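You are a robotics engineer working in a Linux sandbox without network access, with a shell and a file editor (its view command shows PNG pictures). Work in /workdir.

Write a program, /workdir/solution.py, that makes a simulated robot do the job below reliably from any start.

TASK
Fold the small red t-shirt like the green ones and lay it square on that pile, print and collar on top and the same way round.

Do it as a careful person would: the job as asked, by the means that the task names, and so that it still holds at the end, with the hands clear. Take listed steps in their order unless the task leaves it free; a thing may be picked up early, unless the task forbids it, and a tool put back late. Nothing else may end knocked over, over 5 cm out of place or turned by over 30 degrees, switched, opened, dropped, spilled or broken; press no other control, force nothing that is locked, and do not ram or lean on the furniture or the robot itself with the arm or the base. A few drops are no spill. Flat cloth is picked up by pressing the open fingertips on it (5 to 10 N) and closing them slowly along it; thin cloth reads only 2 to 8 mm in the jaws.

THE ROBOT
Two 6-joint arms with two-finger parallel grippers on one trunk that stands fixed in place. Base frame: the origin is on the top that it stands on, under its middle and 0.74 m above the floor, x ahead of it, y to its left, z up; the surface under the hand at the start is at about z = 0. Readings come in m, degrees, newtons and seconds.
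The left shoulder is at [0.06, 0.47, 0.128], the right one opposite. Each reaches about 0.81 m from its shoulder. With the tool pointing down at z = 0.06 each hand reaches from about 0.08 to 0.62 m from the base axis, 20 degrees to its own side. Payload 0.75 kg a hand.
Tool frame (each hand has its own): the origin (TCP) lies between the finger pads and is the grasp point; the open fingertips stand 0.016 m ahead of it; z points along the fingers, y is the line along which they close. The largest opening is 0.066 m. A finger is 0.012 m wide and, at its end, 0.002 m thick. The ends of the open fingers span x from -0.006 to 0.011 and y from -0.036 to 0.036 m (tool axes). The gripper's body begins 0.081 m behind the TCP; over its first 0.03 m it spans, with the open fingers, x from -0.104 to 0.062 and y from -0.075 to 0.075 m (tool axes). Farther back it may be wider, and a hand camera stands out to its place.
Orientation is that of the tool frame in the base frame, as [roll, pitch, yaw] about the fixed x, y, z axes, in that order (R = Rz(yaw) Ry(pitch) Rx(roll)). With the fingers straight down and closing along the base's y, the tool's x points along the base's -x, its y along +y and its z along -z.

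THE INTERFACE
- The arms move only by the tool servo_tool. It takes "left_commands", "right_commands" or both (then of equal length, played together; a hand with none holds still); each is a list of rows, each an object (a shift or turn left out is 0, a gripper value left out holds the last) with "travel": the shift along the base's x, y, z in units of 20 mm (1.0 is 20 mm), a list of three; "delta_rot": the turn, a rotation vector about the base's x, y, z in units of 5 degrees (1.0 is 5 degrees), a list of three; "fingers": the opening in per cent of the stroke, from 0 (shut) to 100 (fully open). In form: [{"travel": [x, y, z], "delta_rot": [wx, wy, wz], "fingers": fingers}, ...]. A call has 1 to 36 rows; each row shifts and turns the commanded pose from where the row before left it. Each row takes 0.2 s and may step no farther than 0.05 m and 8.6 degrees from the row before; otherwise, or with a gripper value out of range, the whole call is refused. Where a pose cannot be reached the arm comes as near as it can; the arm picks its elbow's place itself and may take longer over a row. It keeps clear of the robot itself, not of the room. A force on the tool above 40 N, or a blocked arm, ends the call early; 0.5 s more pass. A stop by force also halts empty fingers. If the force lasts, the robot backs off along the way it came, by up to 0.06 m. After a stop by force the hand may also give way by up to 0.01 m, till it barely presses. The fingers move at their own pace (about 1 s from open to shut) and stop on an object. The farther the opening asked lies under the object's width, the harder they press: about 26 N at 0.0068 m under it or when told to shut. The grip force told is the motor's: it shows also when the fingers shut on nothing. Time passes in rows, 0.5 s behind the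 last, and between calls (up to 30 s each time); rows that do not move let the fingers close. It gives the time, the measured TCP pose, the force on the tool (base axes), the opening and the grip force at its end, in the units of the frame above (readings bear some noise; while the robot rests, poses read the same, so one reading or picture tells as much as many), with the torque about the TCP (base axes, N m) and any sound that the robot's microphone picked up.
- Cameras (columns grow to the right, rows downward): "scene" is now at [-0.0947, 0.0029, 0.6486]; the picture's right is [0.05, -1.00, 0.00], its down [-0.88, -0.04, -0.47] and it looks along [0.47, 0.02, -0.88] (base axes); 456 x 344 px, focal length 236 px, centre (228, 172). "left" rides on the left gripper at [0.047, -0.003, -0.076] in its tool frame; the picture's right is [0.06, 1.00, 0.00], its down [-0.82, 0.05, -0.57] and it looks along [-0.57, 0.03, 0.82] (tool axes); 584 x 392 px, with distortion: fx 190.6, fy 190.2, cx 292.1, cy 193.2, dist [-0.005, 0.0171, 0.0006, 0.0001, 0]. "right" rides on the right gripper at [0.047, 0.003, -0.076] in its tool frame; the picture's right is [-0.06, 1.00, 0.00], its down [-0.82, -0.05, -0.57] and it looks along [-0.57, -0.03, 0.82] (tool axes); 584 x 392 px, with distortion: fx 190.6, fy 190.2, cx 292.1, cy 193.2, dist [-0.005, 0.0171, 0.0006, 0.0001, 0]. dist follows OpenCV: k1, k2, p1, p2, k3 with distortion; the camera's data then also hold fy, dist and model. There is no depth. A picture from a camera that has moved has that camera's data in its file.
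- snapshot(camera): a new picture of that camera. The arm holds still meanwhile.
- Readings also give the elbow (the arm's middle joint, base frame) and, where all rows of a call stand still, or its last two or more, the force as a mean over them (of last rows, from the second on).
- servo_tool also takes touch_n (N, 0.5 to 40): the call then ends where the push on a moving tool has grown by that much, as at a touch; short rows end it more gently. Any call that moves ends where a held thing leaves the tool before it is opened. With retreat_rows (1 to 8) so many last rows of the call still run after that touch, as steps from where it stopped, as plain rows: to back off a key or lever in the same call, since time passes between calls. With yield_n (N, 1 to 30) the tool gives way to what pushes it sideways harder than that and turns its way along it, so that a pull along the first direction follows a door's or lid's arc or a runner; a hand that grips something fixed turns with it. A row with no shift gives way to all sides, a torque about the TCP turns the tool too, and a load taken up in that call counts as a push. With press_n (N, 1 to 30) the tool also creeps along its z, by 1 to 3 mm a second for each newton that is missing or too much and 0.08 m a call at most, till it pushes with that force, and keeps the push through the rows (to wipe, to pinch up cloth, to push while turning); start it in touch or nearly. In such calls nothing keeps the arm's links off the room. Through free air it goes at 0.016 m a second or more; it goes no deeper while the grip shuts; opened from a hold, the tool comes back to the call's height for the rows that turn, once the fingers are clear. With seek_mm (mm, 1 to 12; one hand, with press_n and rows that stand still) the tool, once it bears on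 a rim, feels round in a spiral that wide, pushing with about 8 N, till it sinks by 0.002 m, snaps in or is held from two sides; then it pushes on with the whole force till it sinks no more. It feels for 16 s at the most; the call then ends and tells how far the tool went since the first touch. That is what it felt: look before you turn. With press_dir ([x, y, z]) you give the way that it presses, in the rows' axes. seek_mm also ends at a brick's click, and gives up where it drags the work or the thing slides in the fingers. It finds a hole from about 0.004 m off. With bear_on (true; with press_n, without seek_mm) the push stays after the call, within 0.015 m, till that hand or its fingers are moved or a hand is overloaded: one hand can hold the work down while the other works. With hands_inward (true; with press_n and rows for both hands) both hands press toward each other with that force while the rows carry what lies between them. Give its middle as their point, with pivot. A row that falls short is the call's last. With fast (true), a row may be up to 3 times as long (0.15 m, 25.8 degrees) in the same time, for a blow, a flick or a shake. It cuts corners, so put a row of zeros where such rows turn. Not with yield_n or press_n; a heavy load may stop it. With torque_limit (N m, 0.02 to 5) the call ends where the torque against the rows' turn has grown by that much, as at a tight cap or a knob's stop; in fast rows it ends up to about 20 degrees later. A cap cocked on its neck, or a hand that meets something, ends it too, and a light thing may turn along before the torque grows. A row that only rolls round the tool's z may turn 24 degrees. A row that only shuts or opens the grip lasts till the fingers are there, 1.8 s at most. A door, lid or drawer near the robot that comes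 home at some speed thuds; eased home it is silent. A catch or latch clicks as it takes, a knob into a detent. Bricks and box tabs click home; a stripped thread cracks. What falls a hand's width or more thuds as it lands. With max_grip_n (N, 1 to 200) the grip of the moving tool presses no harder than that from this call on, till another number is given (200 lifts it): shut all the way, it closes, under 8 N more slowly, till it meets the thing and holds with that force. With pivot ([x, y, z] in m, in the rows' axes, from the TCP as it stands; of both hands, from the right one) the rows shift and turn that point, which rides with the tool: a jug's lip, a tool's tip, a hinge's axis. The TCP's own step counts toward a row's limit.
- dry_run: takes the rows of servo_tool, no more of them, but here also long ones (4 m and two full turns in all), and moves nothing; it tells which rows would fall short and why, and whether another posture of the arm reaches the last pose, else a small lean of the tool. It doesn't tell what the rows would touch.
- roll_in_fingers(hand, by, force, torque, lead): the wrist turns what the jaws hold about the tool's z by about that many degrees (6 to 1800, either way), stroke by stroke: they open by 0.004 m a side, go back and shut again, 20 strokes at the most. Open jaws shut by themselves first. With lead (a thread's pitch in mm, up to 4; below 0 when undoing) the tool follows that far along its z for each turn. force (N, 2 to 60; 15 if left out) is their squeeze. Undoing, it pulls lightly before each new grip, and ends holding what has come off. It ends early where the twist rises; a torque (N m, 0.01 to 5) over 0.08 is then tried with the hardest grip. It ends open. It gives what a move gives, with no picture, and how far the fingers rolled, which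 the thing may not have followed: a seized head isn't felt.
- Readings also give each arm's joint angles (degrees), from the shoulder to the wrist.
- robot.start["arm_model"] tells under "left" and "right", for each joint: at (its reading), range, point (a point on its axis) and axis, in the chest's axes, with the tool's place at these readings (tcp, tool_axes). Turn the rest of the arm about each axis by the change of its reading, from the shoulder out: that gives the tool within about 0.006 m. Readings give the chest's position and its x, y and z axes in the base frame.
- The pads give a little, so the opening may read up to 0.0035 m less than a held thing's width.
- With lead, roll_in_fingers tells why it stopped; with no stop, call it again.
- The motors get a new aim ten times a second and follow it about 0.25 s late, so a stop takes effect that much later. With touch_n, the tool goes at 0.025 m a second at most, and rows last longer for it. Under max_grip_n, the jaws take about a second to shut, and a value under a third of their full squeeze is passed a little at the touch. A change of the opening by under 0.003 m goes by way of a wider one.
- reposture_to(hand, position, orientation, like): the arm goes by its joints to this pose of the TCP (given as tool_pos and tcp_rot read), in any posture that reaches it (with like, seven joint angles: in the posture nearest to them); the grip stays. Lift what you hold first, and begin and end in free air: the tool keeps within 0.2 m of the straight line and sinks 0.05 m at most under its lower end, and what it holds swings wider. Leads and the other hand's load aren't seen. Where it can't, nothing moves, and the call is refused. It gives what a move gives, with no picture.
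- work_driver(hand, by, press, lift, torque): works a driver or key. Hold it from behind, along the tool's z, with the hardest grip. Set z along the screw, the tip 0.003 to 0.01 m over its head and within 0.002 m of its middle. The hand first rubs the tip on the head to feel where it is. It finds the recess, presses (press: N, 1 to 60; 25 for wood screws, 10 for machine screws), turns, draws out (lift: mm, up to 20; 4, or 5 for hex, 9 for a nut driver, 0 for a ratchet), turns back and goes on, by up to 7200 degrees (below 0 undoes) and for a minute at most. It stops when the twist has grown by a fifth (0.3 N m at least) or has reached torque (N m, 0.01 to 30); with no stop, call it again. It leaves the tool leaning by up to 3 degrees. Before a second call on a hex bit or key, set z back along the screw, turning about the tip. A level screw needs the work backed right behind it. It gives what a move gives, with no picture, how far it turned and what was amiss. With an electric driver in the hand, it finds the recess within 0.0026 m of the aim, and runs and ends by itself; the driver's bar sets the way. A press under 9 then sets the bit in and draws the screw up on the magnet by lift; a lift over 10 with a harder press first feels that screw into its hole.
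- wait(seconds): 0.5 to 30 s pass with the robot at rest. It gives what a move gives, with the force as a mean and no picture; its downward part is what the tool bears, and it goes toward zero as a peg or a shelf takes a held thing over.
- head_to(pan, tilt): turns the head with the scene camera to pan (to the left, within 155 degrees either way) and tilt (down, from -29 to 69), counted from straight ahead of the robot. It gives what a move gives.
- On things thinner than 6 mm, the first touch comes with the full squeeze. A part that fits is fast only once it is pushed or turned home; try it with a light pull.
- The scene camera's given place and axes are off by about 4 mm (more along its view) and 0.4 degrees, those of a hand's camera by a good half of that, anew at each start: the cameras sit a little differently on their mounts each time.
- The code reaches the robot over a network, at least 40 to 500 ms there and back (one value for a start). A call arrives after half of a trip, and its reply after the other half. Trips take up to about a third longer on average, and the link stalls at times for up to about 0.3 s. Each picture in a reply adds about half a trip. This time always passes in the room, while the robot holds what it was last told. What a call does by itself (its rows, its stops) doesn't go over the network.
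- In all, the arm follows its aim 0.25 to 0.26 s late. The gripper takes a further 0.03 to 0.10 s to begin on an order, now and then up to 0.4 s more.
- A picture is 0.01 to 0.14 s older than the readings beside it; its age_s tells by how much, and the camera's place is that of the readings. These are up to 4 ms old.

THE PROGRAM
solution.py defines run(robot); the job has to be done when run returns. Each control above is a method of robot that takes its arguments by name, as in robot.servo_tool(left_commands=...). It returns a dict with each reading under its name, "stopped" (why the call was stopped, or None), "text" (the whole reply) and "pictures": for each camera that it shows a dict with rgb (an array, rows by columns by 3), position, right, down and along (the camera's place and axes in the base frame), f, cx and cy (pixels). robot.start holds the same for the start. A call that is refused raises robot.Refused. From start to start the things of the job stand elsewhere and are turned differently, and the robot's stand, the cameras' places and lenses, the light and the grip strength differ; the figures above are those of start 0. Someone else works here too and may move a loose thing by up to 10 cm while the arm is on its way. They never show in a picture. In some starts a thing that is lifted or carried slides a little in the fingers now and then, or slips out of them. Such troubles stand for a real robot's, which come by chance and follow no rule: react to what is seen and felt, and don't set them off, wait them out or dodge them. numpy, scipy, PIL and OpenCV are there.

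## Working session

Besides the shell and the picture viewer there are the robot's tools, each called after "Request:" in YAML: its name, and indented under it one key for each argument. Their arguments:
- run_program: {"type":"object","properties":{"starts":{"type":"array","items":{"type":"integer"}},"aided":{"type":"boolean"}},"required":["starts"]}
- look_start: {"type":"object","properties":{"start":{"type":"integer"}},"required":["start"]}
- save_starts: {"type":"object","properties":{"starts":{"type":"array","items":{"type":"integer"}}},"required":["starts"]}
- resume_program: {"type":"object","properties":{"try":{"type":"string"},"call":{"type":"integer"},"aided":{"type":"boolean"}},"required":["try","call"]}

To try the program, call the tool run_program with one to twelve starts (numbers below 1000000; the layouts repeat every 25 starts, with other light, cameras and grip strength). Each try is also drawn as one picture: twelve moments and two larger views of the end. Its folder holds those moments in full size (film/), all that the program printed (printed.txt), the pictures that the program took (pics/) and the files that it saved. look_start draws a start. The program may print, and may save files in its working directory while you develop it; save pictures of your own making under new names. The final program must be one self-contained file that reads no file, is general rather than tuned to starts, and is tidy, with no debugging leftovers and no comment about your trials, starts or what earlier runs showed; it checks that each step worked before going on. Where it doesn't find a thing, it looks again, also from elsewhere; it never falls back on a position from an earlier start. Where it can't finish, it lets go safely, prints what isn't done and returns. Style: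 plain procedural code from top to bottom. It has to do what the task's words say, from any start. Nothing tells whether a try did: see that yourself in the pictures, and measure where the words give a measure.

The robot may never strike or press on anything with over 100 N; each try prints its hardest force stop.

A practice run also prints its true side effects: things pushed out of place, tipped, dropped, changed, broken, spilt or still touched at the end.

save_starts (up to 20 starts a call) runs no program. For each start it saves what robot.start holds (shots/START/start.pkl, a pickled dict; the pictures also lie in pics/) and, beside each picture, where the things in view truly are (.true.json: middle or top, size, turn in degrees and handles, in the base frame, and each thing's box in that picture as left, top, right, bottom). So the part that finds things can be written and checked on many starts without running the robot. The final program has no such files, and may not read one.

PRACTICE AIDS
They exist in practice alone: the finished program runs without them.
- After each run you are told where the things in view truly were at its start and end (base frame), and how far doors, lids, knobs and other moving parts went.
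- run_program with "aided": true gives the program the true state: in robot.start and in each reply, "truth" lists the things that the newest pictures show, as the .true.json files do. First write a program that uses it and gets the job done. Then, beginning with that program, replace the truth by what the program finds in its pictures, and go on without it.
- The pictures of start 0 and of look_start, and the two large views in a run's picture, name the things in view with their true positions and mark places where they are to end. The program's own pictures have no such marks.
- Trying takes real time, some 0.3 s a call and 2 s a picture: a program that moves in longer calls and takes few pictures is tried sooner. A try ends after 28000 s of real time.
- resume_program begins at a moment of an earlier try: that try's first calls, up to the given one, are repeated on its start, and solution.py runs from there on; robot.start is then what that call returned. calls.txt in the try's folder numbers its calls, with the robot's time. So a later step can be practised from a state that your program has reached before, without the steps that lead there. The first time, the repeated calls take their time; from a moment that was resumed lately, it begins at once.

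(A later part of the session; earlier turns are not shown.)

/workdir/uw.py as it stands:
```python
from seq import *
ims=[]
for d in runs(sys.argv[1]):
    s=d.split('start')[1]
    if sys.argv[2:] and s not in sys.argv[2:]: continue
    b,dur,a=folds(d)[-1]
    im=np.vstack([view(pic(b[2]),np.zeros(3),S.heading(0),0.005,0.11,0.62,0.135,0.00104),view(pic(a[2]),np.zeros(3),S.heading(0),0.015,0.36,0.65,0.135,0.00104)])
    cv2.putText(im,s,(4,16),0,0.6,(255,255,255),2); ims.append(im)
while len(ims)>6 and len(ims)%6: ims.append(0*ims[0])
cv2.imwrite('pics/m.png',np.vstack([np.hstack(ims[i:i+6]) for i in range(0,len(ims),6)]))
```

Request:
run_program:
  starts: [1000,1001,1002,1003,1004,1005,1006,1007,1008,1009,1010,1011]

```text
start 1000: the program ran to its end; ended at 213 s after 126 calls; force stops 0; side effects: none; picture: runs/041_start1000/film.png
truly, at the start (base frame, m): small red t-shirt middle [0.392, -0.041, 0.002], its own corners (two of the hem, then the upper outer ends) [[0.232, -0.277, 0.002], [0.117, 0.035, 0.002], [0.412, 0.236, 0.003], [0.587, -0.238, 0.003]], the middle of its top edge [0.582, 0.029, 0.002], 100% lying open; folded green t-shirt middle [0.414, 0.424, 0.031], turned -108.0 degrees; folded green t-shirt middle [0.423, 0.425, 0.01], turned -110.0 degrees
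truly, at the end (base frame, m): small red t-shirt middle [0.418, 0.432, 0.052], its own corners (two of the hem, then the upper outer ends) [[0.527, 0.432, 0.051], [0.516, 0.365, 0.053], [0.454, 0.464, 0.061], [0.432, 0.39, 0.047]], the middle of its top edge [0.511, 0.404, 0.048], 29% lying open; folded green t-shirt middle [0.413, 0.424, 0.031], turned -108.0 degrees; folded green t-shirt middle [0.423, 0.425, 0.01], turned -110.0 degrees; blue work shorts middle [0.325, -0.528, 0.027], its own corners (two of the hem, then the upper outer ends) [[0.363, -0.485, 0.002], [0.236, -0.49, 0.001], [0.296, -0.487, 0.013], [0.325, -0.439, 0.001]], the middle of its top edge [0.184, -0.504, 0.034], 24% lying open; brown sample box right back ear middle [0.351, 0.679, 0.002], turned to 0.0 degrees (shut 90.0, open 0.0); brown sample box right lid wing middle [0.448, 0.69, 0.002], turned to 0.0 degrees (shut 90.0, open 0.0); brown sample box right side middle [0.253, 0.679, 0.002], turned to 0.0 degrees (shut 90.0, open 0.0)
truly, parts that move: brown sample box right back ear turns from 90 (shut) to 0 (open) degrees: 0 at the start, 0 to 0 on the way, 0 at the end; brown sample box right lid wing turns from 90 (shut) to 0 (open) degrees: 0 at the start, 0 to 0 on the way, 0 at the end; brown sample box right side turns from 90 (shut) to 0 (open) degrees: 0 at the start, 0 to 0 on the way, 0 at the end; brown sample box lid turns from 90 (shut) to 0 (open) degrees: 0 at the start, 0 to 0 on the way, 0 at the end; brown sample box back wall turns from 90 (shut) to 0 (open) degrees: -0 at the start, -0 to -0 on the way, -0 at the end; brown sample box lid flap turns from 90 (shut) to 0 (open) degrees: 0 at the start, 0 to 0 on the way, 0 at the end; brown sample box right front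 ear turns from 90 (shut) to 0 (open) degrees: -0 at the start, -0 to -0 on the way, -0 at the end; brown sample box front wall turns from 90 (shut) to 0 (open) degrees: -0 at the start, -0 to -0 on the way, -0 at the end
The shirt lies folded on the pile.

start 1001: the program ran to its end; ended at 180 s after 123 calls; force stops 0; side effects: none; picture: runs/041_start1001/film.png
truly, at the start (base frame, m): small red t-shirt middle [0.382, -0.046, 0.002], its own corners (two of the hem, then the upper outer ends) [[0.13, -0.18, 0.002], [0.175, 0.15, 0.002], [0.53, 0.189, 0.003], [0.462, -0.311, 0.003]], the middle of its top edge [0.583, -0.073, 0.002], 100% lying open; folded green t-shirt middle [0.315, 0.426, 0.031], turned -99.0 degrees; folded green t-shirt middle [0.324, 0.423, 0.01], turned -102.0 degrees
truly, at the end (base frame, m): small red t-shirt middle [0.3, 0.425, 0.053], its own corners (two of the hem, then the upper outer ends) [[0.402, 0.459, 0.052], [0.378, 0.393, 0.05], [0.344, 0.438, 0.046], [0.319, 0.407, 0.054]], the middle of its top edge [0.412, 0.416, 0.044], 30% lying open; folded green t-shirt middle [0.315, 0.426, 0.031], turned -99.0 degrees; folded green t-shirt middle [0.324, 0.423, 0.01], turned -102.0 degrees; blue work shorts middle [0.325, -0.528, 0.027], its own corners (two of the hem, then the upper outer ends) [[0.363, -0.485, 0.002], [0.236, -0.49, 0.001], [0.295, -0.488, 0.013], [0.325, -0.439, 0.001]], the middle of its top edge [0.184, -0.504, 0.034], 24% lying open; brown sample box right back ear middle [0.352, 0.679, 0.002], turned to 0.0 degrees (shut 90.0, open 0.0); brown sample box right lid wing middle [0.449, 0.689, 0.002], turned to 0.0 degrees (shut 90.0, open 0.0); brown sample box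 right side middle [0.253, 0.679, 0.002], turned to 0.0 degrees (shut 90.0, open 0.0)
truly, parts that move: brown sample box right lid wing turns from 90 (shut) to 0 (open) degrees: 0 at the start, 0 to 0 on the way, 0 at the end; brown sample box right back ear turns from 90 (shut) to 0 (open) degrees: 0 at the start, 0 to 0 on the way, 0 at the end; brown sample box right side turns from 90 (shut) to 0 (open) degrees: 0 at the start, 0 to 0 on the way, 0 at the end; brown sample box right front ear turns from 90 (shut) to 0 (open) degrees: -0 at the start, -0 to -0 on the way, -0 at the end; brown sample box back wall turns from 90 (shut) to 0 (open) degrees: -0 at the start, -0 to -0 on the way, -0 at the end; brown sample box lid turns from 90 (shut) to 0 (open) degrees: 0 at the start, 0 to 0 on the way, 0 at the end; brown sample box front wall turns from 90 (shut) to 0 (open) degrees: -0 at the start, -0 to -0 on the way, -0 at the end; brown sample box lid flap turns from 90 (shut) to 0 (open) degrees: 0 at the start, 0 to 0 on the way, 0 at the end
The shirt lies folded on the pile.

start 1002: the program ran to its end; ended at 188 s after 126 calls; force stops 0; side effects: none; picture: runs/041_start1002/film.png
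truly, at the start (base frame, m): small red t-shirt middle [0.38, -0.025, 0.002], its own corners (two of the hem, then the upper outer ends) [[0.152, -0.197, 0.002], [0.145, 0.136, 0.002], [0.489, 0.23, 0.003], [0.501, -0.274, 0.003]], the middle of its top edge [0.583, -0.02, 0.002], 100% lying open; folded green t-shirt middle [0.302, 0.406, 0.031], turned -87.0 degrees; folded green t-shirt middle [0.314, 0.412, 0.01], turned -89.0 degrees; blue work shorts middle [0.325, -0.528, 0.027], its own corners (two of the hem, then the upper outer ends) [[0.363, -0.485, 0.002], [0.236, -0.49, 0.001], [0.296, -0.487, 0.013], [0.325, -0.439, 0.001]], the middle of its top edge [0.184, -0.504, 0.034], 24% lying open
truly, at the end (base frame, m): small red t-shirt middle [0.292, 0.408, 0.054], its own corners (two of the hem, then the upper outer ends) [[0.382, 0.472, 0.057], [0.378, 0.407, 0.054], [0.312, 0.394, 0.049], [0.321, 0.399, 0.065]], the middle of its top edge [0.4, 0.418, 0.044], 29% lying open; folded green t-shirt middle [0.302, 0.406, 0.031], turned -87.0 degrees; blue work shorts middle [0.325, -0.528, 0.027], its own corners (two of the hem, then the upper outer ends) [[0.363, -0.485, 0.002], [0.236, -0.49, 0.001], [0.296, -0.487, 0.013], [0.325, -0.439, 0.001]], the middle of its top edge [0.184, -0.504, 0.034], 24% lying open; folded green t-shirt middle [0.314, 0.412, 0.01], turned -89.0 degrees; brown sample box right back ear middle [0.351, 0.679, 0.002], turned to 0.0 degrees (shut 90.0, open 0.0); brown sample box right lid wing middle [0.448, 0.69, 0.002], turned to 0.0 degrees (shut 90.0, open 0.0); brown sample box right side middle [0.253, 0.679, 0.002], turned to 0.0 degrees (shut 90.0, open 0.0)
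truly, parts that move: brown sample box right back ear turns from 90 (shut) to 0 (open) degrees: 0 at the start, 0 to 0 on the way, 0 at the end; brown sample box right lid wing turns from 90 (shut) to 0 (open) degrees: 0 at the start, 0 to 0 on the way, 0 at the end; brown sample box right side turns from 90 (shut) to 0 (open) degrees: 0 at the start, 0 to 0 on the way, 0 at the end; brown sample box right front ear turns from 90 (shut) to 0 (open) degrees: -0 at the start, -0 to -0 on the way, -0 at the end; brown sample box back wall turns from 90 (shut) to 0 (open) degrees: -0 at the start, -0 to -0 on the way, -0 at the end; brown sample box lid turns from 90 (shut) to 0 (open) degrees: 0 at the start, 0 to 0 on the way, 0 at the end; brown sample box front wall turns from 90 (shut) to 0 (open) degrees: -0 at the start, -0 to -0 on the way, -0 at the end; brown sample box inner wall turns from 90 (shut) to 0 (open) degrees: -0 at the start, -0 to -0 on the way, -0 at the end
The shirt lies folded on the pile.

start 1003: the program ran to its end; ended at 183 s after 129 calls; force stops 0; side effects: none; picture: runs/041_start1003/film.png
truly, at the start (base frame, m): small red t-shirt middle [0.416, 0.153, 0.002], its own corners (two of the hem, then the upper outer ends) [[0.175, 0.001, 0.002], [0.195, 0.333, 0.002], [0.546, 0.398, 0.003], [0.515, -0.106, 0.003]], the middle of its top edge [0.618, 0.141, 0.002], 100% lying open; folded green t-shirt middle [0.289, 0.603, 0.031], turned -78.0 degrees; folded green t-shirt middle [0.3, 0.616, 0.01], turned -80.0 degrees; blue work shorts middle [0.325, -0.328, 0.027], its own corners (two of the hem, then the upper outer ends) [[0.363, -0.285, 0.002], [0.236, -0.29, 0.001], [0.296, -0.287, 0.013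], [0.325, -0.239, 0.001]], the middle of its top edge [0.184, -0.304, 0.034], 24% lying open
truly, at the end (base frame, m): small red t-shirt middle [0.28, 0.602, 0.053], its own corners (two of the hem, then the upper outer ends) [[0.358, 0.654, 0.051], [0.373, 0.592, 0.05], [0.309, 0.643, 0.054], [0.305, 0.575, 0.047]], the middle of its top edge [0.39, 0.623, 0.043], 28% lying open; blue work shorts middle [0.325, -0.328, 0.027], its own corners (two of the hem, then the upper outer ends) [[0.363, -0.285, 0.002], [0.236, -0.29, 0.001], [0.296, -0.287, 0.013], [0.325, -0.239, 0.001]], the middle of its top edge [0.184, -0.304, 0.034], 24% lying open; folded green t-shirt middle [0.287, 0.604, 0.031], turned -77.0 degrees; folded green t-shirt middle [0.3, 0.616, 0.01], turned -80.0 degrees
truly, parts that move: brown sample box right lid wing turns from 90 (shut) to 0 (open) degrees: 0 at the start, 0 to 0 on the way, 0 at the end; brown sample box right back ear turns from 90 (shut) to 0 (open) degrees: 0 at the start, 0 to 0 on the way, 0 at the end; brown sample box right side turns from 90 (shut) to 0 (open) degrees: 0 at the start, 0 to 0 on the way, 0 at the end; brown sample box right front ear turns from 90 (shut) to 0 (open) degrees: -0 at the start, -0 to -0 on the way, -0 at the end; brown sample box back wall turns from 90 (shut) to 0 (open) degrees: -0 at the start, -0 to -0 on the way, -0 at the end; brown sample box lid turns from 90 (shut) to 0 (open) degrees: 0 at the start, 0 to 0 on the way, 0 at the end; brown sample box inner wall turns from 90 (shut) to 0 (open) degrees: -0 at the start, -0 to -0 on the way, -0 at the end
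The shirt lies folded on the pile.

start 1004: the program ran to its end; ended at 270 s after 143 calls; force stops 0; side effects: none; picture: runs/041_start1004/film.png
truly, at the start (base frame, m): small red t-shirt middle [0.422, 0.155, 0.002], its own corners (two of the hem, then the upper outer ends) [[0.214, -0.041, 0.002], [0.171, 0.29, 0.002], [0.503, 0.42, 0.003], [0.568, -0.08, 0.003]], the middle of its top edge [0.623, 0.181, 0.002], 100% lying open; blue work shorts middle [0.325, -0.328, 0.027], its own corners (two of the hem, then the upper outer ends) [[0.363, -0.285, 0.002], [0.236, -0.29, 0.001], [0.295, -0.288, 0.013], [0.325, -0.239, 0.001]], the middle of its top edge [0.184, -0.304, 0.034], 24% lying open; folded green t-shirt middle [0.261, 0.639, 0.031], turned -102.0 degrees; folded green t-shirt middle [0.27, 0.637, 0.01], turned -104.0 degrees
truly, at the end (base frame, m): small red t-shirt middle [0.255, 0.637, 0.052], its own corners (two of the hem, then the upper outer ends) [[0.348, 0.679, 0.051], [0.324, 0.573, 0.05], [0.294, 0.673, 0.05], [0.29, 0.598, 0.047]], the middle of its top edge [0.368, 0.609, 0.043], 31% lying open; blue work shorts middle [0.325, -0.328, 0.027], its own corners (two of the hem, then the upper outer ends) [[0.363, -0.285, 0.002], [0.236, -0.29, 0.001], [0.295, -0.288, 0.013], [0.325, -0.239, 0.001]], the middle of its top edge [0.184, -0.304, 0.034], 24% lying open; folded green t-shirt middle [0.261, 0.639, 0.031], turned -102.0 degrees; folded green t-shirt middle [0.27, 0.637, 0.01], turned -104.0 degrees
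truly, parts that move: brown sample box right back ear turns from 90 (shut) to 0 (open) degrees: 0 at the start, 0 to 0 on the way, 0 at the end; brown sample box right lid wing turns from 90 (shut) to 0 (open) degrees: 0 at the start, 0 to 0 on the way, 0 at the end; brown sample box right side turns from 90 (shut) to 0 (open) degrees: 0 at the start, 0 to 0 on the way, 0 at the end; brown sample box right front ear turns from 90 (shut) to 0 (open) degrees: -0 at the start, -0 to -0 on the way, -0 at the end; brown sample box back wall turns from 90 (shut) to 0 (open) degrees: -0 at the start, -0 to -0 on the way, -0 at the end; brown sample box lid turns from 90 (shut) to 0 (open) degrees: 0 at the start, 0 to 0 on the way, 0 at the end; brown sample box lid flap turns from 90 (shut) to 0 (open) degrees: 0 at the start, 0 to 0 on the way, 0 at the end; brown sample box front wall turns from 90 (shut) to 0 (open) degrees: -0 at the start, -0 to -0 on the way, -0 at the end
The shirt lies folded on the pile.

start 1005: the program ran to its end; ended at 219 s after 126 calls; force stops 0; side effects: none; picture: runs/041_start1005/film.png
truly, at the start (base frame, m): small red t-shirt middle [0.412, 0.048, 0.002], its own corners (two of the hem, then the upper outer ends) [[0.149, -0.063, 0.002], [0.224, 0.262, 0.002], [0.581, 0.268, 0.003], [0.467, -0.224, 0.003]], the middle of its top edge [0.61, 0.002, 0.002], 100% lying open; folded green t-shirt middle [0.296, 0.535, 0.031], turned -79.0 degrees; folded green t-shirt middle [0.306, 0.547, 0.01], turned -82.0 degrees
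truly, at the end (base frame, m): small red t-shirt middle [0.286, 0.535, 0.053], its own corners (two of the hem, then the upper outer ends) [[0.366, 0.574, 0.053], [0.388, 0.503, 0.051], [0.324, 0.57, 0.061], [0.262, 0.541, 0.049]], the middle of its top edge [0.395, 0.551, 0.043], 29% lying open; blue work shorts middle [0.325, -0.428, 0.027], its own corners (two of the hem, then the upper outer ends) [[0.363, -0.385, 0.002], [0.236, -0.39, 0.001], [0.295, -0.388, 0.013], [0.325, -0.339, 0.001]], the middle of its top edge [0.184, -0.404, 0.034], 24% lying open; folded green t-shirt middle [0.295, 0.535, 0.031], turned -79.0 degrees; folded green t-shirt middle [0.306, 0.547, 0.01], turned -82.0 degrees
truly, parts that move: brown sample box right lid wing turns from 90 (shut) to 0 (open) degrees: 0 at the start, 0 to 0 on the way, 0 at the end; brown sample box right back ear turns from 90 (shut) to 0 (open) degrees: 0 at the start, 0 to 0 on the way, 0 at the end; brown sample box right side turns from 90 (shut) to 0 (open) degrees: 0 at the start, 0 to 0 on the way, 0 at the end; brown sample box right front ear turns from 90 (shut) to 0 (open) degrees: -0 at the start, -0 to -0 on the way, -0 at the end; brown sample box lid turns from 90 (shut) to 0 (open) degrees: 0 at the start, 0 to 0 on the way, 0 at the end; brown sample box back wall turns from 90 (shut) to 0 (open) degrees: -0 at the start, -0 to -0 on the way, -0 at the end; brown sample box lid flap turns from 90 (shut) to 0 (open) degrees: 0 at the start, 0 to 0 on the way, 0 at the end; brown sample box front wall turns from 90 (shut) to 0 (open) degrees: -0 at the start, -0 to -0 on the way, -0 at the end
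The shirt lies folded on the pile.

start 1006: the program ran to its end; ended at 232 s after 128 calls; force stops 0; side effects: none; picture: runs/041_start1006/film.png
truly, at the start (base frame, m): small red t-shirt middle [0.414, -0.04, 0.002], its own corners (two of the hem, then the upper outer ends) [[0.219, -0.248, 0.002], [0.155, 0.079, 0.002], [0.478, 0.23, 0.003], [0.575, -0.265, 0.003]], the middle of its top edge [0.613, -0.001, 0.002], 100% lying open; folded green t-shirt middle [0.316, 0.422, 0.031], turned -94.0 degrees; folded green t-shirt middle [0.326, 0.421, 0.01], turned -97.0 degrees; blue work shorts middle [0.325, -0.528, 0.027], its own corners (two of the hem, then the upper outer ends) [[0.363, -0.485, 0.002], [0.236, -0.49, 0.001], [0.296, -0.487, 0.013], [0.325, -0.439, 0.001]], the middle of its top edge [0.184, -0.504, 0.034], 24% lying open
truly, at the end (base frame, m): small red t-shirt middle [0.31, 0.428, 0.053], its own corners (two of the hem, then the upper outer ends) [[0.404, 0.451, 0.05], [0.396, 0.375, 0.051], [0.348, 0.463, 0.056], [0.313, 0.417, 0.046]], the middle of its top edge [0.421, 0.422, 0.043], 29% lying open; folded green t-shirt middle [0.315, 0.423, 0.031], turned -94.0 degrees; folded green t-shirt middle [0.326, 0.421, 0.01], turned -97.0 degrees; blue work shorts middle [0.325, -0.528, 0.027], its own corners (two of the hem, then the upper outer ends) [[0.363, -0.485, 0.002], [0.236, -0.49, 0.001], [0.296, -0.487, 0.013], [0.325, -0.439, 0.001]], the middle of its top edge [0.184, -0.504, 0.034], 24% lying open; brown sample box right back ear middle [0.351, 0.679, 0.002], turned to 0.0 degrees (shut 90.0, open 0.0); brown sample box right lid wing middle [0.448, 0.69, 0.002], turned to 0.0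 degrees (shut 90.0, open 0.0); brown sample box right side middle [0.253, 0.679, 0.002], turned to 0.0 degrees (shut 90.0, open 0.0)
truly, parts that move: brown sample box right back ear turns from 90 (shut) to 0 (open) degrees: 0 at the start, 0 to 0 on the way, 0 at the end; brown sample box right lid wing turns from 90 (shut) to 0 (open) degrees: 0 at the start, 0 to 0 on the way, 0 at the end; brown sample box right side turns from 90 (shut) to 0 (open) degrees: 0 at the start, 0 to 0 on the way, 0 at the end; brown sample box right front ear turns from 90 (shut) to 0 (open) degrees: -0 at the start, -0 to -0 on the way, -0 at the end; brown sample box back wall turns from 90 (shut) to 0 (open) degrees: -0 at the start, -0 to -0 on the way, -0 at the end; brown sample box lid turns from 90 (shut) to 0 (open) degrees: 0 at the start, 0 to 0 on the way, 0 at the end; brown sample box front wall turns from 90 (shut) to 0 (open) degrees: -0 at the start, -0 to -0 on the way, -0 at the end; brown sample box inner wall turns from 90 (shut) to 0 (open) degrees: -0 at the start, -0 to -0 on the way, -0 at the end
The shirt lies folded on the pile.

start 1007: the program ran to its end; ended at 204 s after 128 calls; force stops 0; side effects: none; picture: runs/041_start1007/film.png
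truly, at the start (base frame, m): small red t-shirt middle [0.439, 0.158, 0.002], its own corners (two of the hem, then the upper outer ends) [[0.227, -0.033, 0.002], [0.191, 0.298, 0.002], [0.526, 0.421, 0.003], [0.58, -0.081, 0.003]], the middle of its top edge [0.641, 0.18, 0.002], 100% lying open; blue work shorts middle [0.325, -0.328, 0.027], its own corners (two of the hem, then the upper outer ends) [[0.363, -0.285, 0.002], [0.236, -0.29, 0.001], [0.295, -0.288, 0.013], [0.325, -0.239, 0.001]], the middle of its top edge [0.184, -0.304, 0.034], 24% lying open
truly, at the end (base frame, m): small red t-shirt middle [0.281, 0.639, 0.051], its own corners (two of the hem, then the upper outer ends) [[0.371, 0.684, 0.052], [0.38, 0.573, 0.051], [0.308, 0.67, 0.058], [0.284, 0.643, 0.046]], the middle of its top edge [0.392, 0.654, 0.043], 32% lying open; blue work shorts middle [0.325, -0.328, 0.027], its own corners (two of the hem, then the upper outer ends) [[0.363, -0.285, 0.002], [0.236, -0.29, 0.001], [0.295, -0.288, 0.013], [0.325, -0.239, 0.001]], the middle of its top edge [0.184, -0.304, 0.034], 24% lying open; folded green t-shirt middle [0.294, 0.634, 0.031], turned -87.0 degrees; folded green t-shirt middle [0.306, 0.639, 0.01], turned -89.0 degrees
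truly, parts that move: brown sample box right lid wing turns from 90 (shut) to 0 (open) degrees: 0 at the start, 0 to 0 on the way, 0 at the end; brown sample box right back ear turns from 90 (shut) to 0 (open) degrees: 0 at the start, 0 to 0 on the way, 0 at the end; brown sample box right side turns from 90 (shut) to 0 (open) degrees: 0 at the start, 0 to 0 on the way, 0 at the end; brown sample box right front ear turns from 90 (shut) to 0 (open) degrees: -0 at the start, -0 to -0 on the way, -0 at the end; brown sample box back wall turns from 90 (shut) to 0 (open) degrees: -0 at the start, -0 to -0 on the way, -0 at the end; brown sample box lid turns from 90 (shut) to 0 (open) degrees: 0 at the start, 0 to 0 on the way, 0 at the end; brown sample box front wall turns from 90 (shut) to 0 (open) degrees: -0 at the start, -0 to -0 on the way, -0 at the end; brown sample box inner wall turns from 90 (shut) to 0 (open) degrees: -0 at the start, -0 to -0 on the way, -0 at the end
The shirt lies folded on the pile.

start 1008: the program ran to its end; ended at 274 s after 137 calls; force stops 0; side effects: none; picture: runs/041_start1008/film.png
truly, at the start (base frame, m): small red t-shirt middle [0.417, 0.003, 0.002], its own corners (two of the hem, then the upper outer ends) [[0.24, -0.221, 0.002], [0.149, 0.1, 0.002], [0.459, 0.277, 0.003], [0.596, -0.209, 0.003]], the middle of its top edge [0.612, 0.058, 0.002], 100% lying open; folded green t-shirt middle [0.298, 0.4, 0.031], turned -120.0 degrees; folded green t-shirt middle [0.307, 0.403, 0.01], turned -122.0 degrees; blue work shorts middle [0.325, -0.528, 0.027], its own corners (two of the hem, then the upper outer ends) [[0.363, -0.485, 0.002], [0.236, -0.49, 0.001], [0.296, -0.487, 0.013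], [0.325, -0.439, 0.001]], the middle of its top edge [0.184, -0.504, 0.034], 24% lying open
truly, at the end (base frame, m): small red t-shirt middle [0.293, 0.405, 0.052], its own corners (two of the hem, then the upper outer ends) [[0.382, 0.405, 0.049], [0.347, 0.33, 0.052], [0.28, 0.391, 0.047], [0.309, 0.341, 0.064]], the middle of its top edge [0.394, 0.343, 0.043], 30% lying open; folded green t-shirt middle [0.298, 0.4, 0.031], turned -120.0 degrees; blue work shorts middle [0.325, -0.528, 0.027], its own corners (two of the hem, then the upper outer ends) [[0.363, -0.485, 0.002], [0.236, -0.49, 0.001], [0.296, -0.487, 0.013], [0.325, -0.439, 0.001]], the middle of its top edge [0.184, -0.504, 0.034], 24% lying open; folded green t-shirt middle [0.307, 0.403, 0.01], turned -122.0 degrees; brown sample box right back ear middle [0.351, 0.679, 0.002], turned to 0.0 degrees (shut 90.0, open 0.0); brown sample box right lid wing middle [0.448, 0.69, 0.002], turned to 0.0 degrees (shut 90.0, open 0.0); brown sample box right side middle [0.253, 0.679, 0.002], turned to 0.0 degrees (shut 90.0, open 0.0)
truly, parts that move: brown sample box right back ear turns from 90 (shut) to 0 (open) degrees: 0 at the start, 0 to 0 on the way, 0 at the end; brown sample box right lid wing turns from 90 (shut) to 0 (open) degrees: 0 at the start, 0 to 0 on the way, 0 at the end; brown sample box right side turns from 90 (shut) to 0 (open) degrees: 0 at the start, 0 to 0 on the way, 0 at the end; brown sample box right front ear turns from 90 (shut) to 0 (open) degrees: -0 at the start, -0 to -0 on the way, -0 at the end; brown sample box back wall turns from 90 (shut) to 0 (open) degrees: -0 at the start, -0 to -0 on the way, -0 at the end; brown sample box lid turns from 90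 (shut) to 0 (open) degrees: 0 at the start, 0 to 0 on the way, 0 at the end; brown sample box front wall turns from 90 (shut) to 0 (open) degrees: -0 at the start, -0 to -0 on the way, -0 at the end; brown sample box wall top turns from 90 (shut) to 0 (open) degrees: -0 at the start, -0 to -0 on the way, -0 at the end
The shirt lies folded on the pile.

start 1009: the program ran to its end; ended at 225 s after 125 calls; force stops 0; side effects: none; picture: runs/041_start1009/film.png
truly, at the start (base frame, m): small red t-shirt middle [0.341, -0.077, 0.002], its own corners (two of the hem, then the upper outer ends) [[0.103, -0.235, 0.002], [0.116, 0.098, 0.002], [0.464, 0.17, 0.002], [0.446, -0.334, 0.003]], the middle of its top edge [0.544, -0.085, 0.002], 100% lying open; folded green t-shirt middle [0.304, 0.317, 0.031], turned -92.0 degrees; folded green t-shirt middle [0.314, 0.319, 0.01], turned -94.0 degrees; blue work shorts middle [0.325, -0.578, 0.027], its own corners (two of the hem, then the upper outer ends) [[0.363, -0.535, 0.002], [0.236, -0.54, 0.001], [0.295, -0.538, 0.013], [0.325, -0.489, 0.001]], the middle of its top edge [0.184, -0.554, 0.034], 24% lying open
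truly, at the end (base frame, m): small red t-shirt middle [0.293, 0.318, 0.053], its own corners (two of the hem, then the upper outer ends) [[0.396, 0.354, 0.05], [0.384, 0.282, 0.051], [0.313, 0.3, 0.046], [0.313, 0.284, 0.062]], the middle of its top edge [0.399, 0.31, 0.05], 28% lying open; folded green t-shirt middle [0.304, 0.318, 0.031], turned -92.0 degrees; folded green t-shirt middle [0.314, 0.319, 0.01], turned -94.0 degrees; blue work shorts middle [0.325, -0.578, 0.027], its own corners (two of the hem, then the upper outer ends) [[0.363, -0.535, 0.002], [0.236, -0.54, 0.001], [0.295, -0.538, 0.013], [0.325, -0.489, 0.001]], the middle of its top edge [0.184, -0.554, 0.034], 24% lying open; brown sample box right back ear middle [0.352, 0.629, 0.002], turned to 0.0 degrees (shut 90.0, open 0.0); brown sample box right lid wing middle [0.449, 0.639, 0.002], turned to 0.0 degrees (shut 90.0, open 0.0); brown sample box right side middle [0.253, 0.629, 0.002], turned to 0.0 degrees (shut 90.0, open 0.0); brown sample box right front ear middle [0.153, 0.629, 0.002], turned to -0.0 degrees (shut 90.0, open 0.0)
truly, parts that move: brown sample box right lid wing turns from 90 (shut) to 0 (open) degrees: 0 at the start, 0 to 0 on the way, 0 at the end; brown sample box right back ear turns from 90 (shut) to 0 (open) degrees: 0 at the start, 0 to 0 on the way, 0 at the end; brown sample box right side turns from 90 (shut) to 0 (open) degrees: 0 at the start, 0 to 0 on the way, 0 at the end; brown sample box right front ear turns from 90 (shut) to 0 (open) degrees: -0 at the start, -0 to -0 on the way, -0 at the end; brown sample box back wall turns from 90 (shut) to 0 (open) degrees: -0 at the start, -0 to -0 on the way, -0 at the end; brown sample box front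 wall turns from 90 (shut) to 0 (open) degrees: -0 at the start, -0 to -0 on the way, -0 at the end; brown sample box inner wall turns from 90 (shut) to 0 (open) degrees: -0 at the start, -0 to -0 on the way, -0 at the end; brown sample box wall top turns from 90 (shut) to 0 (open) degrees: -0 at the start, -0 to -0 on the way, -0 at the end
The shirt lies folded on the pile.

start 1010: the program ran to its end; ended at 211 s after 130 calls; force stops 0; side effects: none; picture: runs/041_start1010/film.png
truly, at the start (base frame, m): small red t-shirt middle [0.341, -0.033, 0.002], its own corners (two of the hem, then the upper outer ends) [[0.148, -0.243, 0.002], [0.08, 0.083, 0.002], [0.402, 0.238, 0.003], [0.505, -0.256, 0.003]], the middle of its top edge [0.539, 0.009, 0.002], 100% lying open; folded green t-shirt middle [0.371, 0.443, 0.031], turned -82.0 degrees; folded green t-shirt middle [0.382, 0.453, 0.01], turned -85.0 degrees; blue work shorts middle [0.325, -0.528, 0.027], its own corners (two of the hem, then the upper outer ends) [[0.363, -0.485, 0.002], [0.236, -0.49, 0.001], [0.296, -0.487, 0.013], [0.325, -0.439, 0.001]], the middle of its top edge [0.184, -0.504, 0.034], 24% lying open
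truly, at the end (base frame, m): small red t-shirt middle [0.364, 0.443, 0.052], its own corners (two of the hem, then the upper outer ends) [[0.429, 0.505, 0.05], [0.455, 0.433, 0.051], [0.426, 0.462, 0.047], [0.413, 0.41, 0.055]], the middle of its top edge [0.475, 0.466, 0.043], 30% lying open; folded green t-shirt middle [0.366, 0.446, 0.031], turned -80.0 degrees; folded green t-shirt middle [0.382, 0.454, 0.01], turned -85.0 degrees; blue work shorts middle [0.325, -0.528, 0.027], its own corners (two of the hem, then the upper outer ends) [[0.363, -0.485, 0.002], [0.236, -0.49, 0.001], [0.296, -0.487, 0.013], [0.325, -0.439, 0.001]], the middle of its top edge [0.184, -0.504, 0.034], 24% lying open; brown sample box right back ear middle [0.351, 0.679, 0.002], turned to 0.0 degrees (shut 90.0, open 0.0); brown sample box right lid wing middle [0.448, 0.69, 0.002], turned to 0.0 degrees (shut 90.0, open 0.0); brown sample box right side middle [0.253, 0.679, 0.002], turned to 0.0 degrees (shut 90.0, open 0.0)
truly, parts that move: brown sample box right back ear turns from 90 (shut) to 0 (open) degrees: 0 at the start, 0 to 0 on the way, 0 at the end; brown sample box right lid wing turns from 90 (shut) to 0 (open) degrees: 0 at the start, 0 to 0 on the way, 0 at the end; brown sample box right side turns from 90 (shut) to 0 (open) degrees: 0 at the start, 0 to 0 on the way, 0 at the end; brown sample box lid flap turns from 90 (shut) to 0 (open) degrees: 0 at the start, 0 to 0 on the way, 0 at the end; brown sample box lid turns from 90 (shut) to 0 (open) degrees: 0 at the start, 0 to 0 on the way, 0 at the end; brown sample box right front ear turns from 90 (shut) to 0 (open) degrees: -0 at the start, -0 to -0 on the way, -0 at the end; brown sample box back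 wall turns from 90 (shut) to 0 (open) degrees: -0 at the start, -0 to -0 on the way, -0 at the end; brown sample box front wall turns from 90 (shut) to 0 (open) degrees: -0 at the start, -0 to -0 on the way, -0 at the end
The shirt lies folded on the pile.

start 1011: the program ran to its end; ended at 241 s after 137 calls; force stops 0; side effects: none; picture: runs/041_start1011/film.png
truly, at the start (base frame, m): small red t-shirt middle [0.437, -0.019, 0.002], its own corners (two of the hem, then the upper outer ends) [[0.181, -0.145, 0.002], [0.236, 0.183, 0.002], [0.592, 0.211, 0.003], [0.509, -0.287, 0.003]], the middle of its top edge [0.637, -0.052, 0.002], 100% lying open; folded green t-shirt middle [0.376, 0.416, 0.031], turned -118.0 degrees; folded green t-shirt middle [0.385, 0.42, 0.01], turned -121.0 degrees; blue work shorts middle [0.325, -0.528, 0.027], its own corners (two of the hem, then the upper outer ends) [[0.363, -0.485, 0.002], [0.236, -0.49, 0.001], [0.295, -0.488, 0.013], [0.325, -0.439, 0.001]], the middle of its top edge [0.184, -0.504, 0.034], 24% lying open
truly, at the end (base frame, m): small red t-shirt middle [0.38, 0.42, 0.052], its own corners (two of the hem, then the upper outer ends) [[0.482, 0.43, 0.05], [0.447, 0.351, 0.051], [0.426, 0.429, 0.046], [0.387, 0.369, 0.055]], the middle of its top edge [0.477, 0.372, 0.044], 29% lying open; folded green t-shirt middle [0.376, 0.417, 0.031], turned -118.0 degrees; folded green t-shirt middle [0.385, 0.42, 0.01], turned -121.0 degrees; blue work shorts middle [0.325, -0.528, 0.027], its own corners (two of the hem, then the upper outer ends) [[0.363, -0.485, 0.002], [0.236, -0.49, 0.001], [0.295, -0.488, 0.013], [0.325, -0.439, 0.001]], the middle of its top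 edge [0.184, -0.504, 0.034], 24% lying open; brown sample box right back ear middle [0.352, 0.679, 0.002], turned to 0.0 degrees (shut 90.0, open 0.0); brown sample box right lid wing middle [0.449, 0.689, 0.002], turned to 0.0 degrees (shut 90.0, open 0.0); brown sample box right side middle [0.253, 0.679, 0.002], turned to 0.0 degrees (shut 90.0, open 0.0)
truly, parts that move: brown sample box right back ear turns from 90 (shut) to 0 (open) degrees: 0 at the start, 0 to 0 on the way, 0 at the end; brown sample box right lid wing turns from 90 (shut) to 0 (open) degrees: 0 at the start, 0 to 0 on the way, 0 at the end; brown sample box right side turns from 90 (shut) to 0 (open) degrees: 0 at the start, 0 to 0 on the way, 0 at the end; brown sample box right front ear turns from 90 (shut) to 0 (open) degrees: -0 at the start, -0 to -0 on the way, -0 at the end; brown sample box lid turns from 90 (shut) to 0 (open) degrees: 0 at the start, 0 to 0 on the way, 0 at the end; brown sample box back wall turns from 90 (shut) to 0 (open) degrees: -0 at the start, -0 to -0 on the way, -0 at the end; brown sample box lid flap turns from 90 (shut) to 0 (open) degrees: 0 at the start, 0 to 0 on the way, 0 at the end; brown sample box front wall turns from 90 (shut) to 0 (open) degrees: -0 at the start, -0 to -0 on the way, -0 at the end
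The shirt lies folded on the pile.
```

```bash
cd /workdir; cp solution.py dev/final_041.py; cp dev/main.py dev/main_041.py; python3 uv.py 4 041; cp pics/m.png pics/m1.png; python3 uw.py 041
```

```text
041_start1000 along 9 across 10 ang 1.6 | L 209/198 W 201/172 The shirt lies folded on the pile.
041_start1001 along -3 across -2 ang -1.0 | L 217/210 W 209/177 The shirt lies folded on the pile.
041_start1002 along 2 across 1 ang 1.0 | L 216/209 W 200/177 The shirt lies folded on the pile.
041_start1003 along 0 across 0 ang 0.6 | L 211/208 W 199/175 The shirt lies folded on the pile.
041_start1004 along 2 across -4 ang 1.8 | L 224/214 W 219/182 The shirt lies folded on the pile.
041_start1005 along 2 across 2 ang 3.4 | L 220/210 W 202/175 The shirt lies folded on the pile.
041_start1006 along 0 across 3 ang 2.2 | L 215/212 W 208/177 The shirt lies folded on the pile.
041_start1007 along -1 across -6 ang -2.0 | L 221/212 W 232/180 The shirt lies folded on the pile.
041_start1008 along 4 across -1 ang -0.2 | L 230/214 W 201/178 The shirt lies folded on the pile.
041_start1009 along 0 across -2 ang -1.8 | L 214/212 W 202/177 The shirt lies folded on the pile.
041_start1010 along 2 across 1 ang 0.8 | L 215/209 W 210/176 The shirt lies folded on the pile.
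041_start1011 along 6 across 7 ang 0.4 | L 218/206 W 197/175 The shirt lies folded on the pile.
```

View /workdir/pics/m1.png

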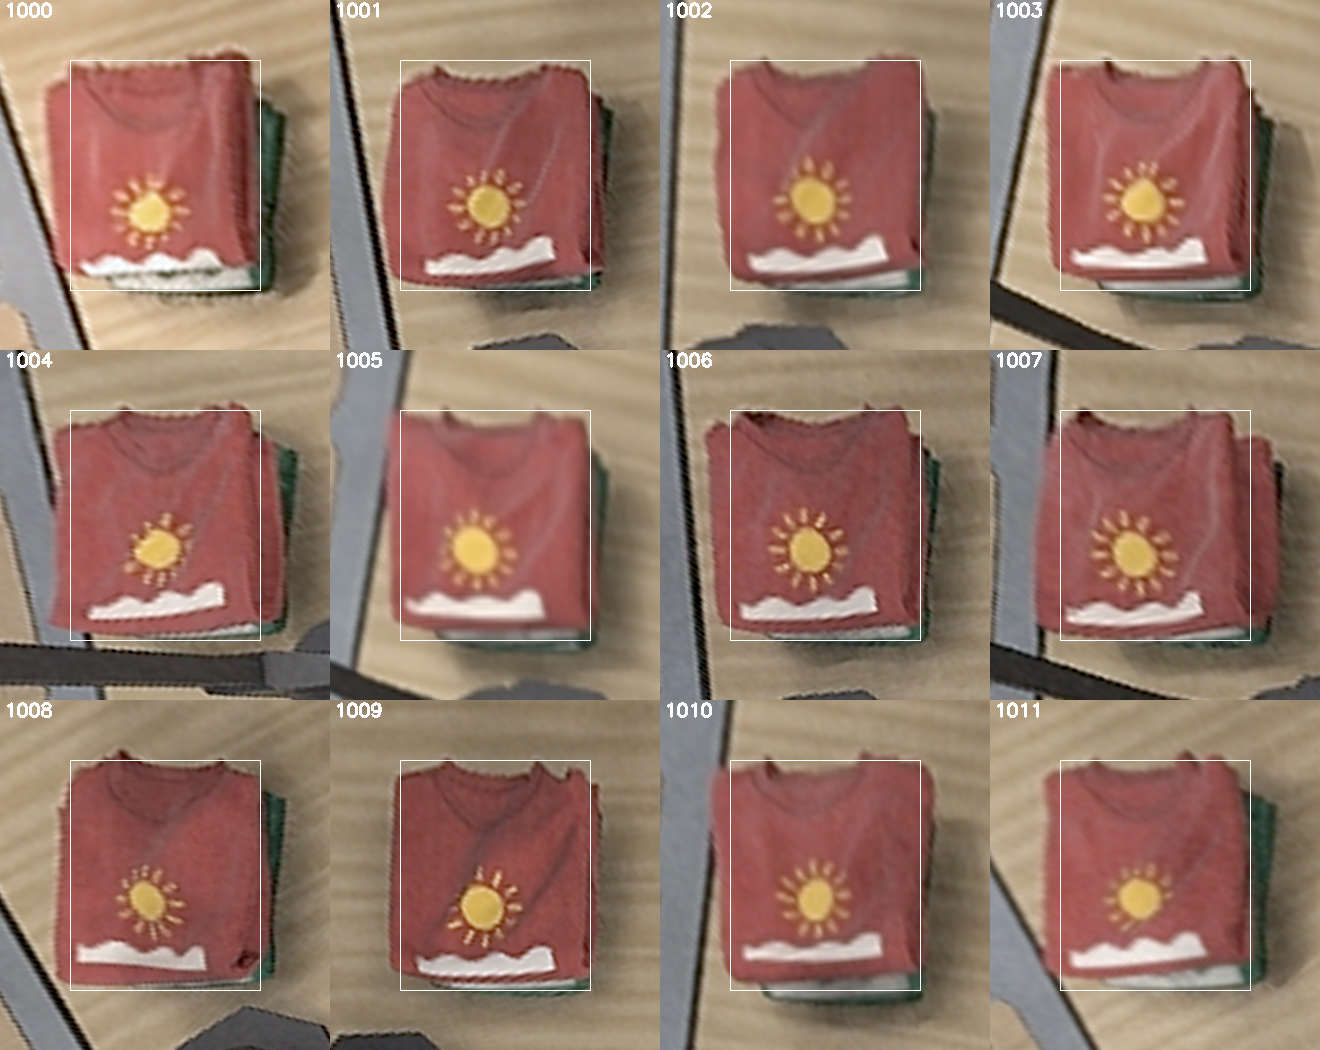

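View /workdir/pics/m.png

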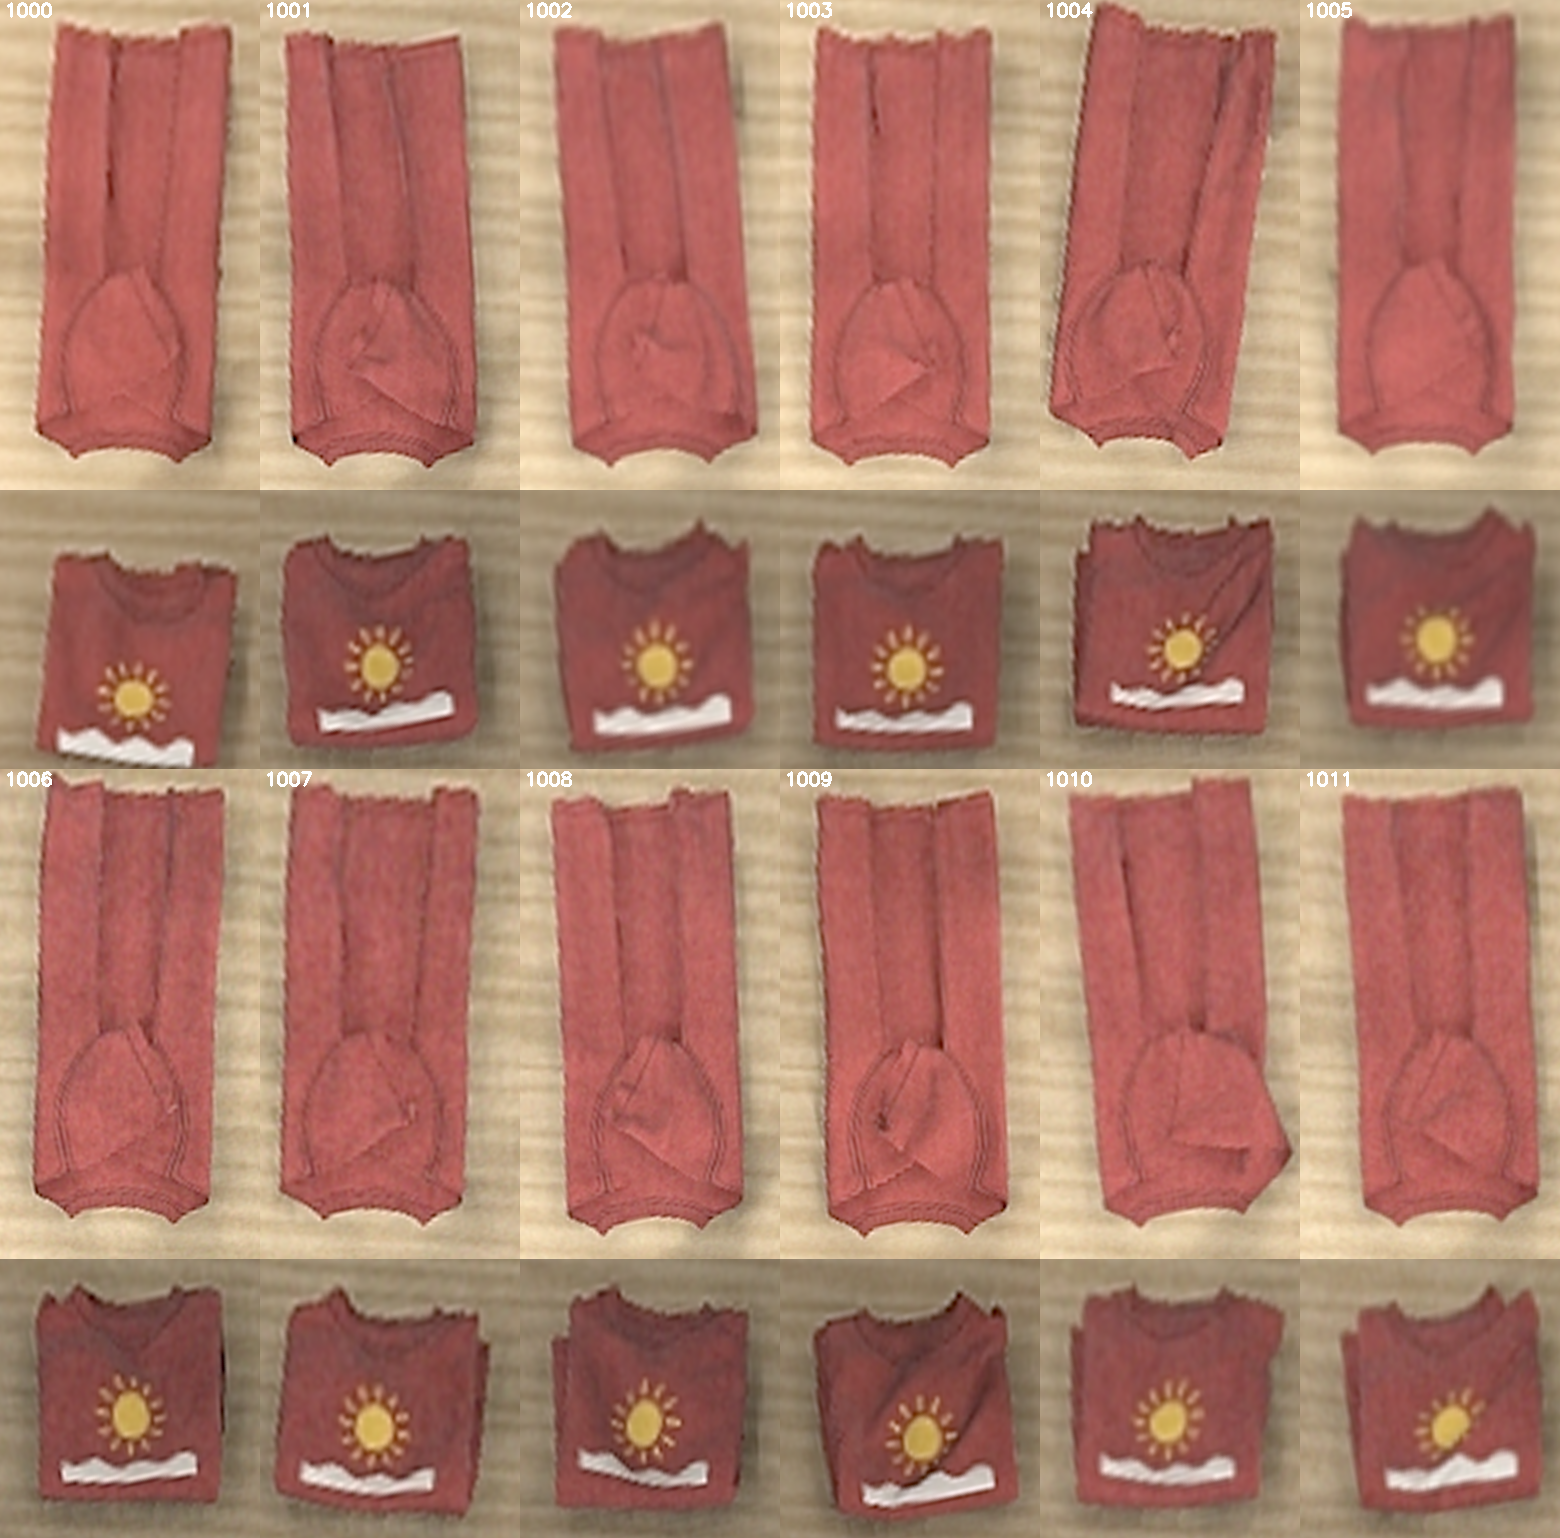

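```bash
cd /workdir && ls runs/041_start1007 runs/041_start1007/film; python3 -c "
import cv2
for s in (1007,1004): print(cv2.imread(f'runs/041_start{s}/film.png').shape)"; cat ev.py
```

```text
runs/041_start1007:
calls.txt
film
film.png
pics
printed.txt
solution.py

runs/041_start1007/film:
00_0s.png
01_24s.png
02_40s.png
03_70s.png
04_86s.png
05_114s.png
06_129s.png
07_149s.png
08_167s.png
09_189s.png
10_193s.png
11_204s.png
(1000, 1280, 3)
(1000, 1280, 3)
# ev.py RUN [all]: true shape of the pack (mm) through a run
import sys,glob,pickle,numpy as np
def shape(T,g=None):
    r=[t for t in T if 'red' in t['name']]
    if not r or r[0]['lies_open']>0.4: return None
    r=r[0]; C=np.array(r['corners'])[:,:2]; n=np.array(r['neck'][:2]); m=C.mean(0)
    a=(n-m)/np.linalg.norm(n-m); c=np.array([-a[1],a[0]])
    Q=[C[np.argmax((C-m)@(u*a+v*c))] for u,v in((-1,1),(-1,-1),(1,-1),(1,1))]  # NL NR FR FL
    a=Q[2]+Q[3]-Q[0]-Q[1]; L=np.linalg.norm(a)/2; a/=2*L; c=np.array([-a[1],a[0]])
    H=np.array(r['own_corners'])[:2,:2]; near=(Q[0]+Q[1])/2
    s='ang %5.1f L %3.0f W %3.0f/%3.0f skew %3.0f neck %3.0f,%3.0f hem %3.0f,%3.0f top %2.0f z %2.0f'%(np.degrees(np.arctan2(a[1],a[0])),*(1e3*np.array([L,(Q[0]-Q[1])@c,(Q[3]-Q[2])@c,(Q[0]-Q[1])@a,(n-near)@a,(n-m)@c,(H.mean(0)-near)@a,(H.mean(0)-n)@c,r['top_z'],r['centre'][2]])))
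    if g and r['centre'][2]>0.04:
        y=np.radians(g['yaw']+90); ga=np.array([np.cos(y),np.sin(y)]); gc=np.array([-ga[1],ga[0]]); o=np.array(g['centre'][:2])
        s+=' | dang %4.1f near %3.0f %3.0f left %3.0f %3.0f right %3.0f %3.0f neck %3.0f,%3.0f'%(np.degrees(np.arctan2(a@gc,a@ga)),*(1e3*np.array([(Q[0]-o)@ga+.1145,(Q[1]-o)@ga+.1145,(Q[0]-o)@gc-.0945,(Q[3]-o)@gc-.0945,(Q[1]-o)@gc+.0945,(Q[2]-o)@gc+.0945,(n-o)@ga-.1145,(n-o)@gc])))
    return s
if __name__=='__main__':
  for d in sorted(glob.glob(f'runs/{sys.argv[1]}_start*'),key=lambda s:int(s.split('start')[-1])):
    R=pickle.load(open(d+'/rec.pkl','rb')); g=g0=None; out=[]
    for r in R:
        if r[1]!='scene' or not r[4]: continue
        G=[t for t in r[4] if 'green' in t['name'] and t['centre'][2]>0.025]
        if G: g=G[0]; g0=g0 or g
        s=shape(r[4],g)
        if s and r[3]['left_tool_pos'][2]>0.27 and not (out and out[-1][1][:50]==s[:50]): out.append((r[0],s))
    for n,s in (out if len(sys.argv)>2 else out[:1]+out[1:][-1:]): print('s%-2s #%-3d'%(d.split('start')[-1],n),s)
    if g and np.abs(np.subtract(g['centre'],g0['centre'])).max()>0.002: print('   GREEN MOVED',np.subtract(g['centre'],g0['centre']).round(3),g['yaw']-g0['yaw'])
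```

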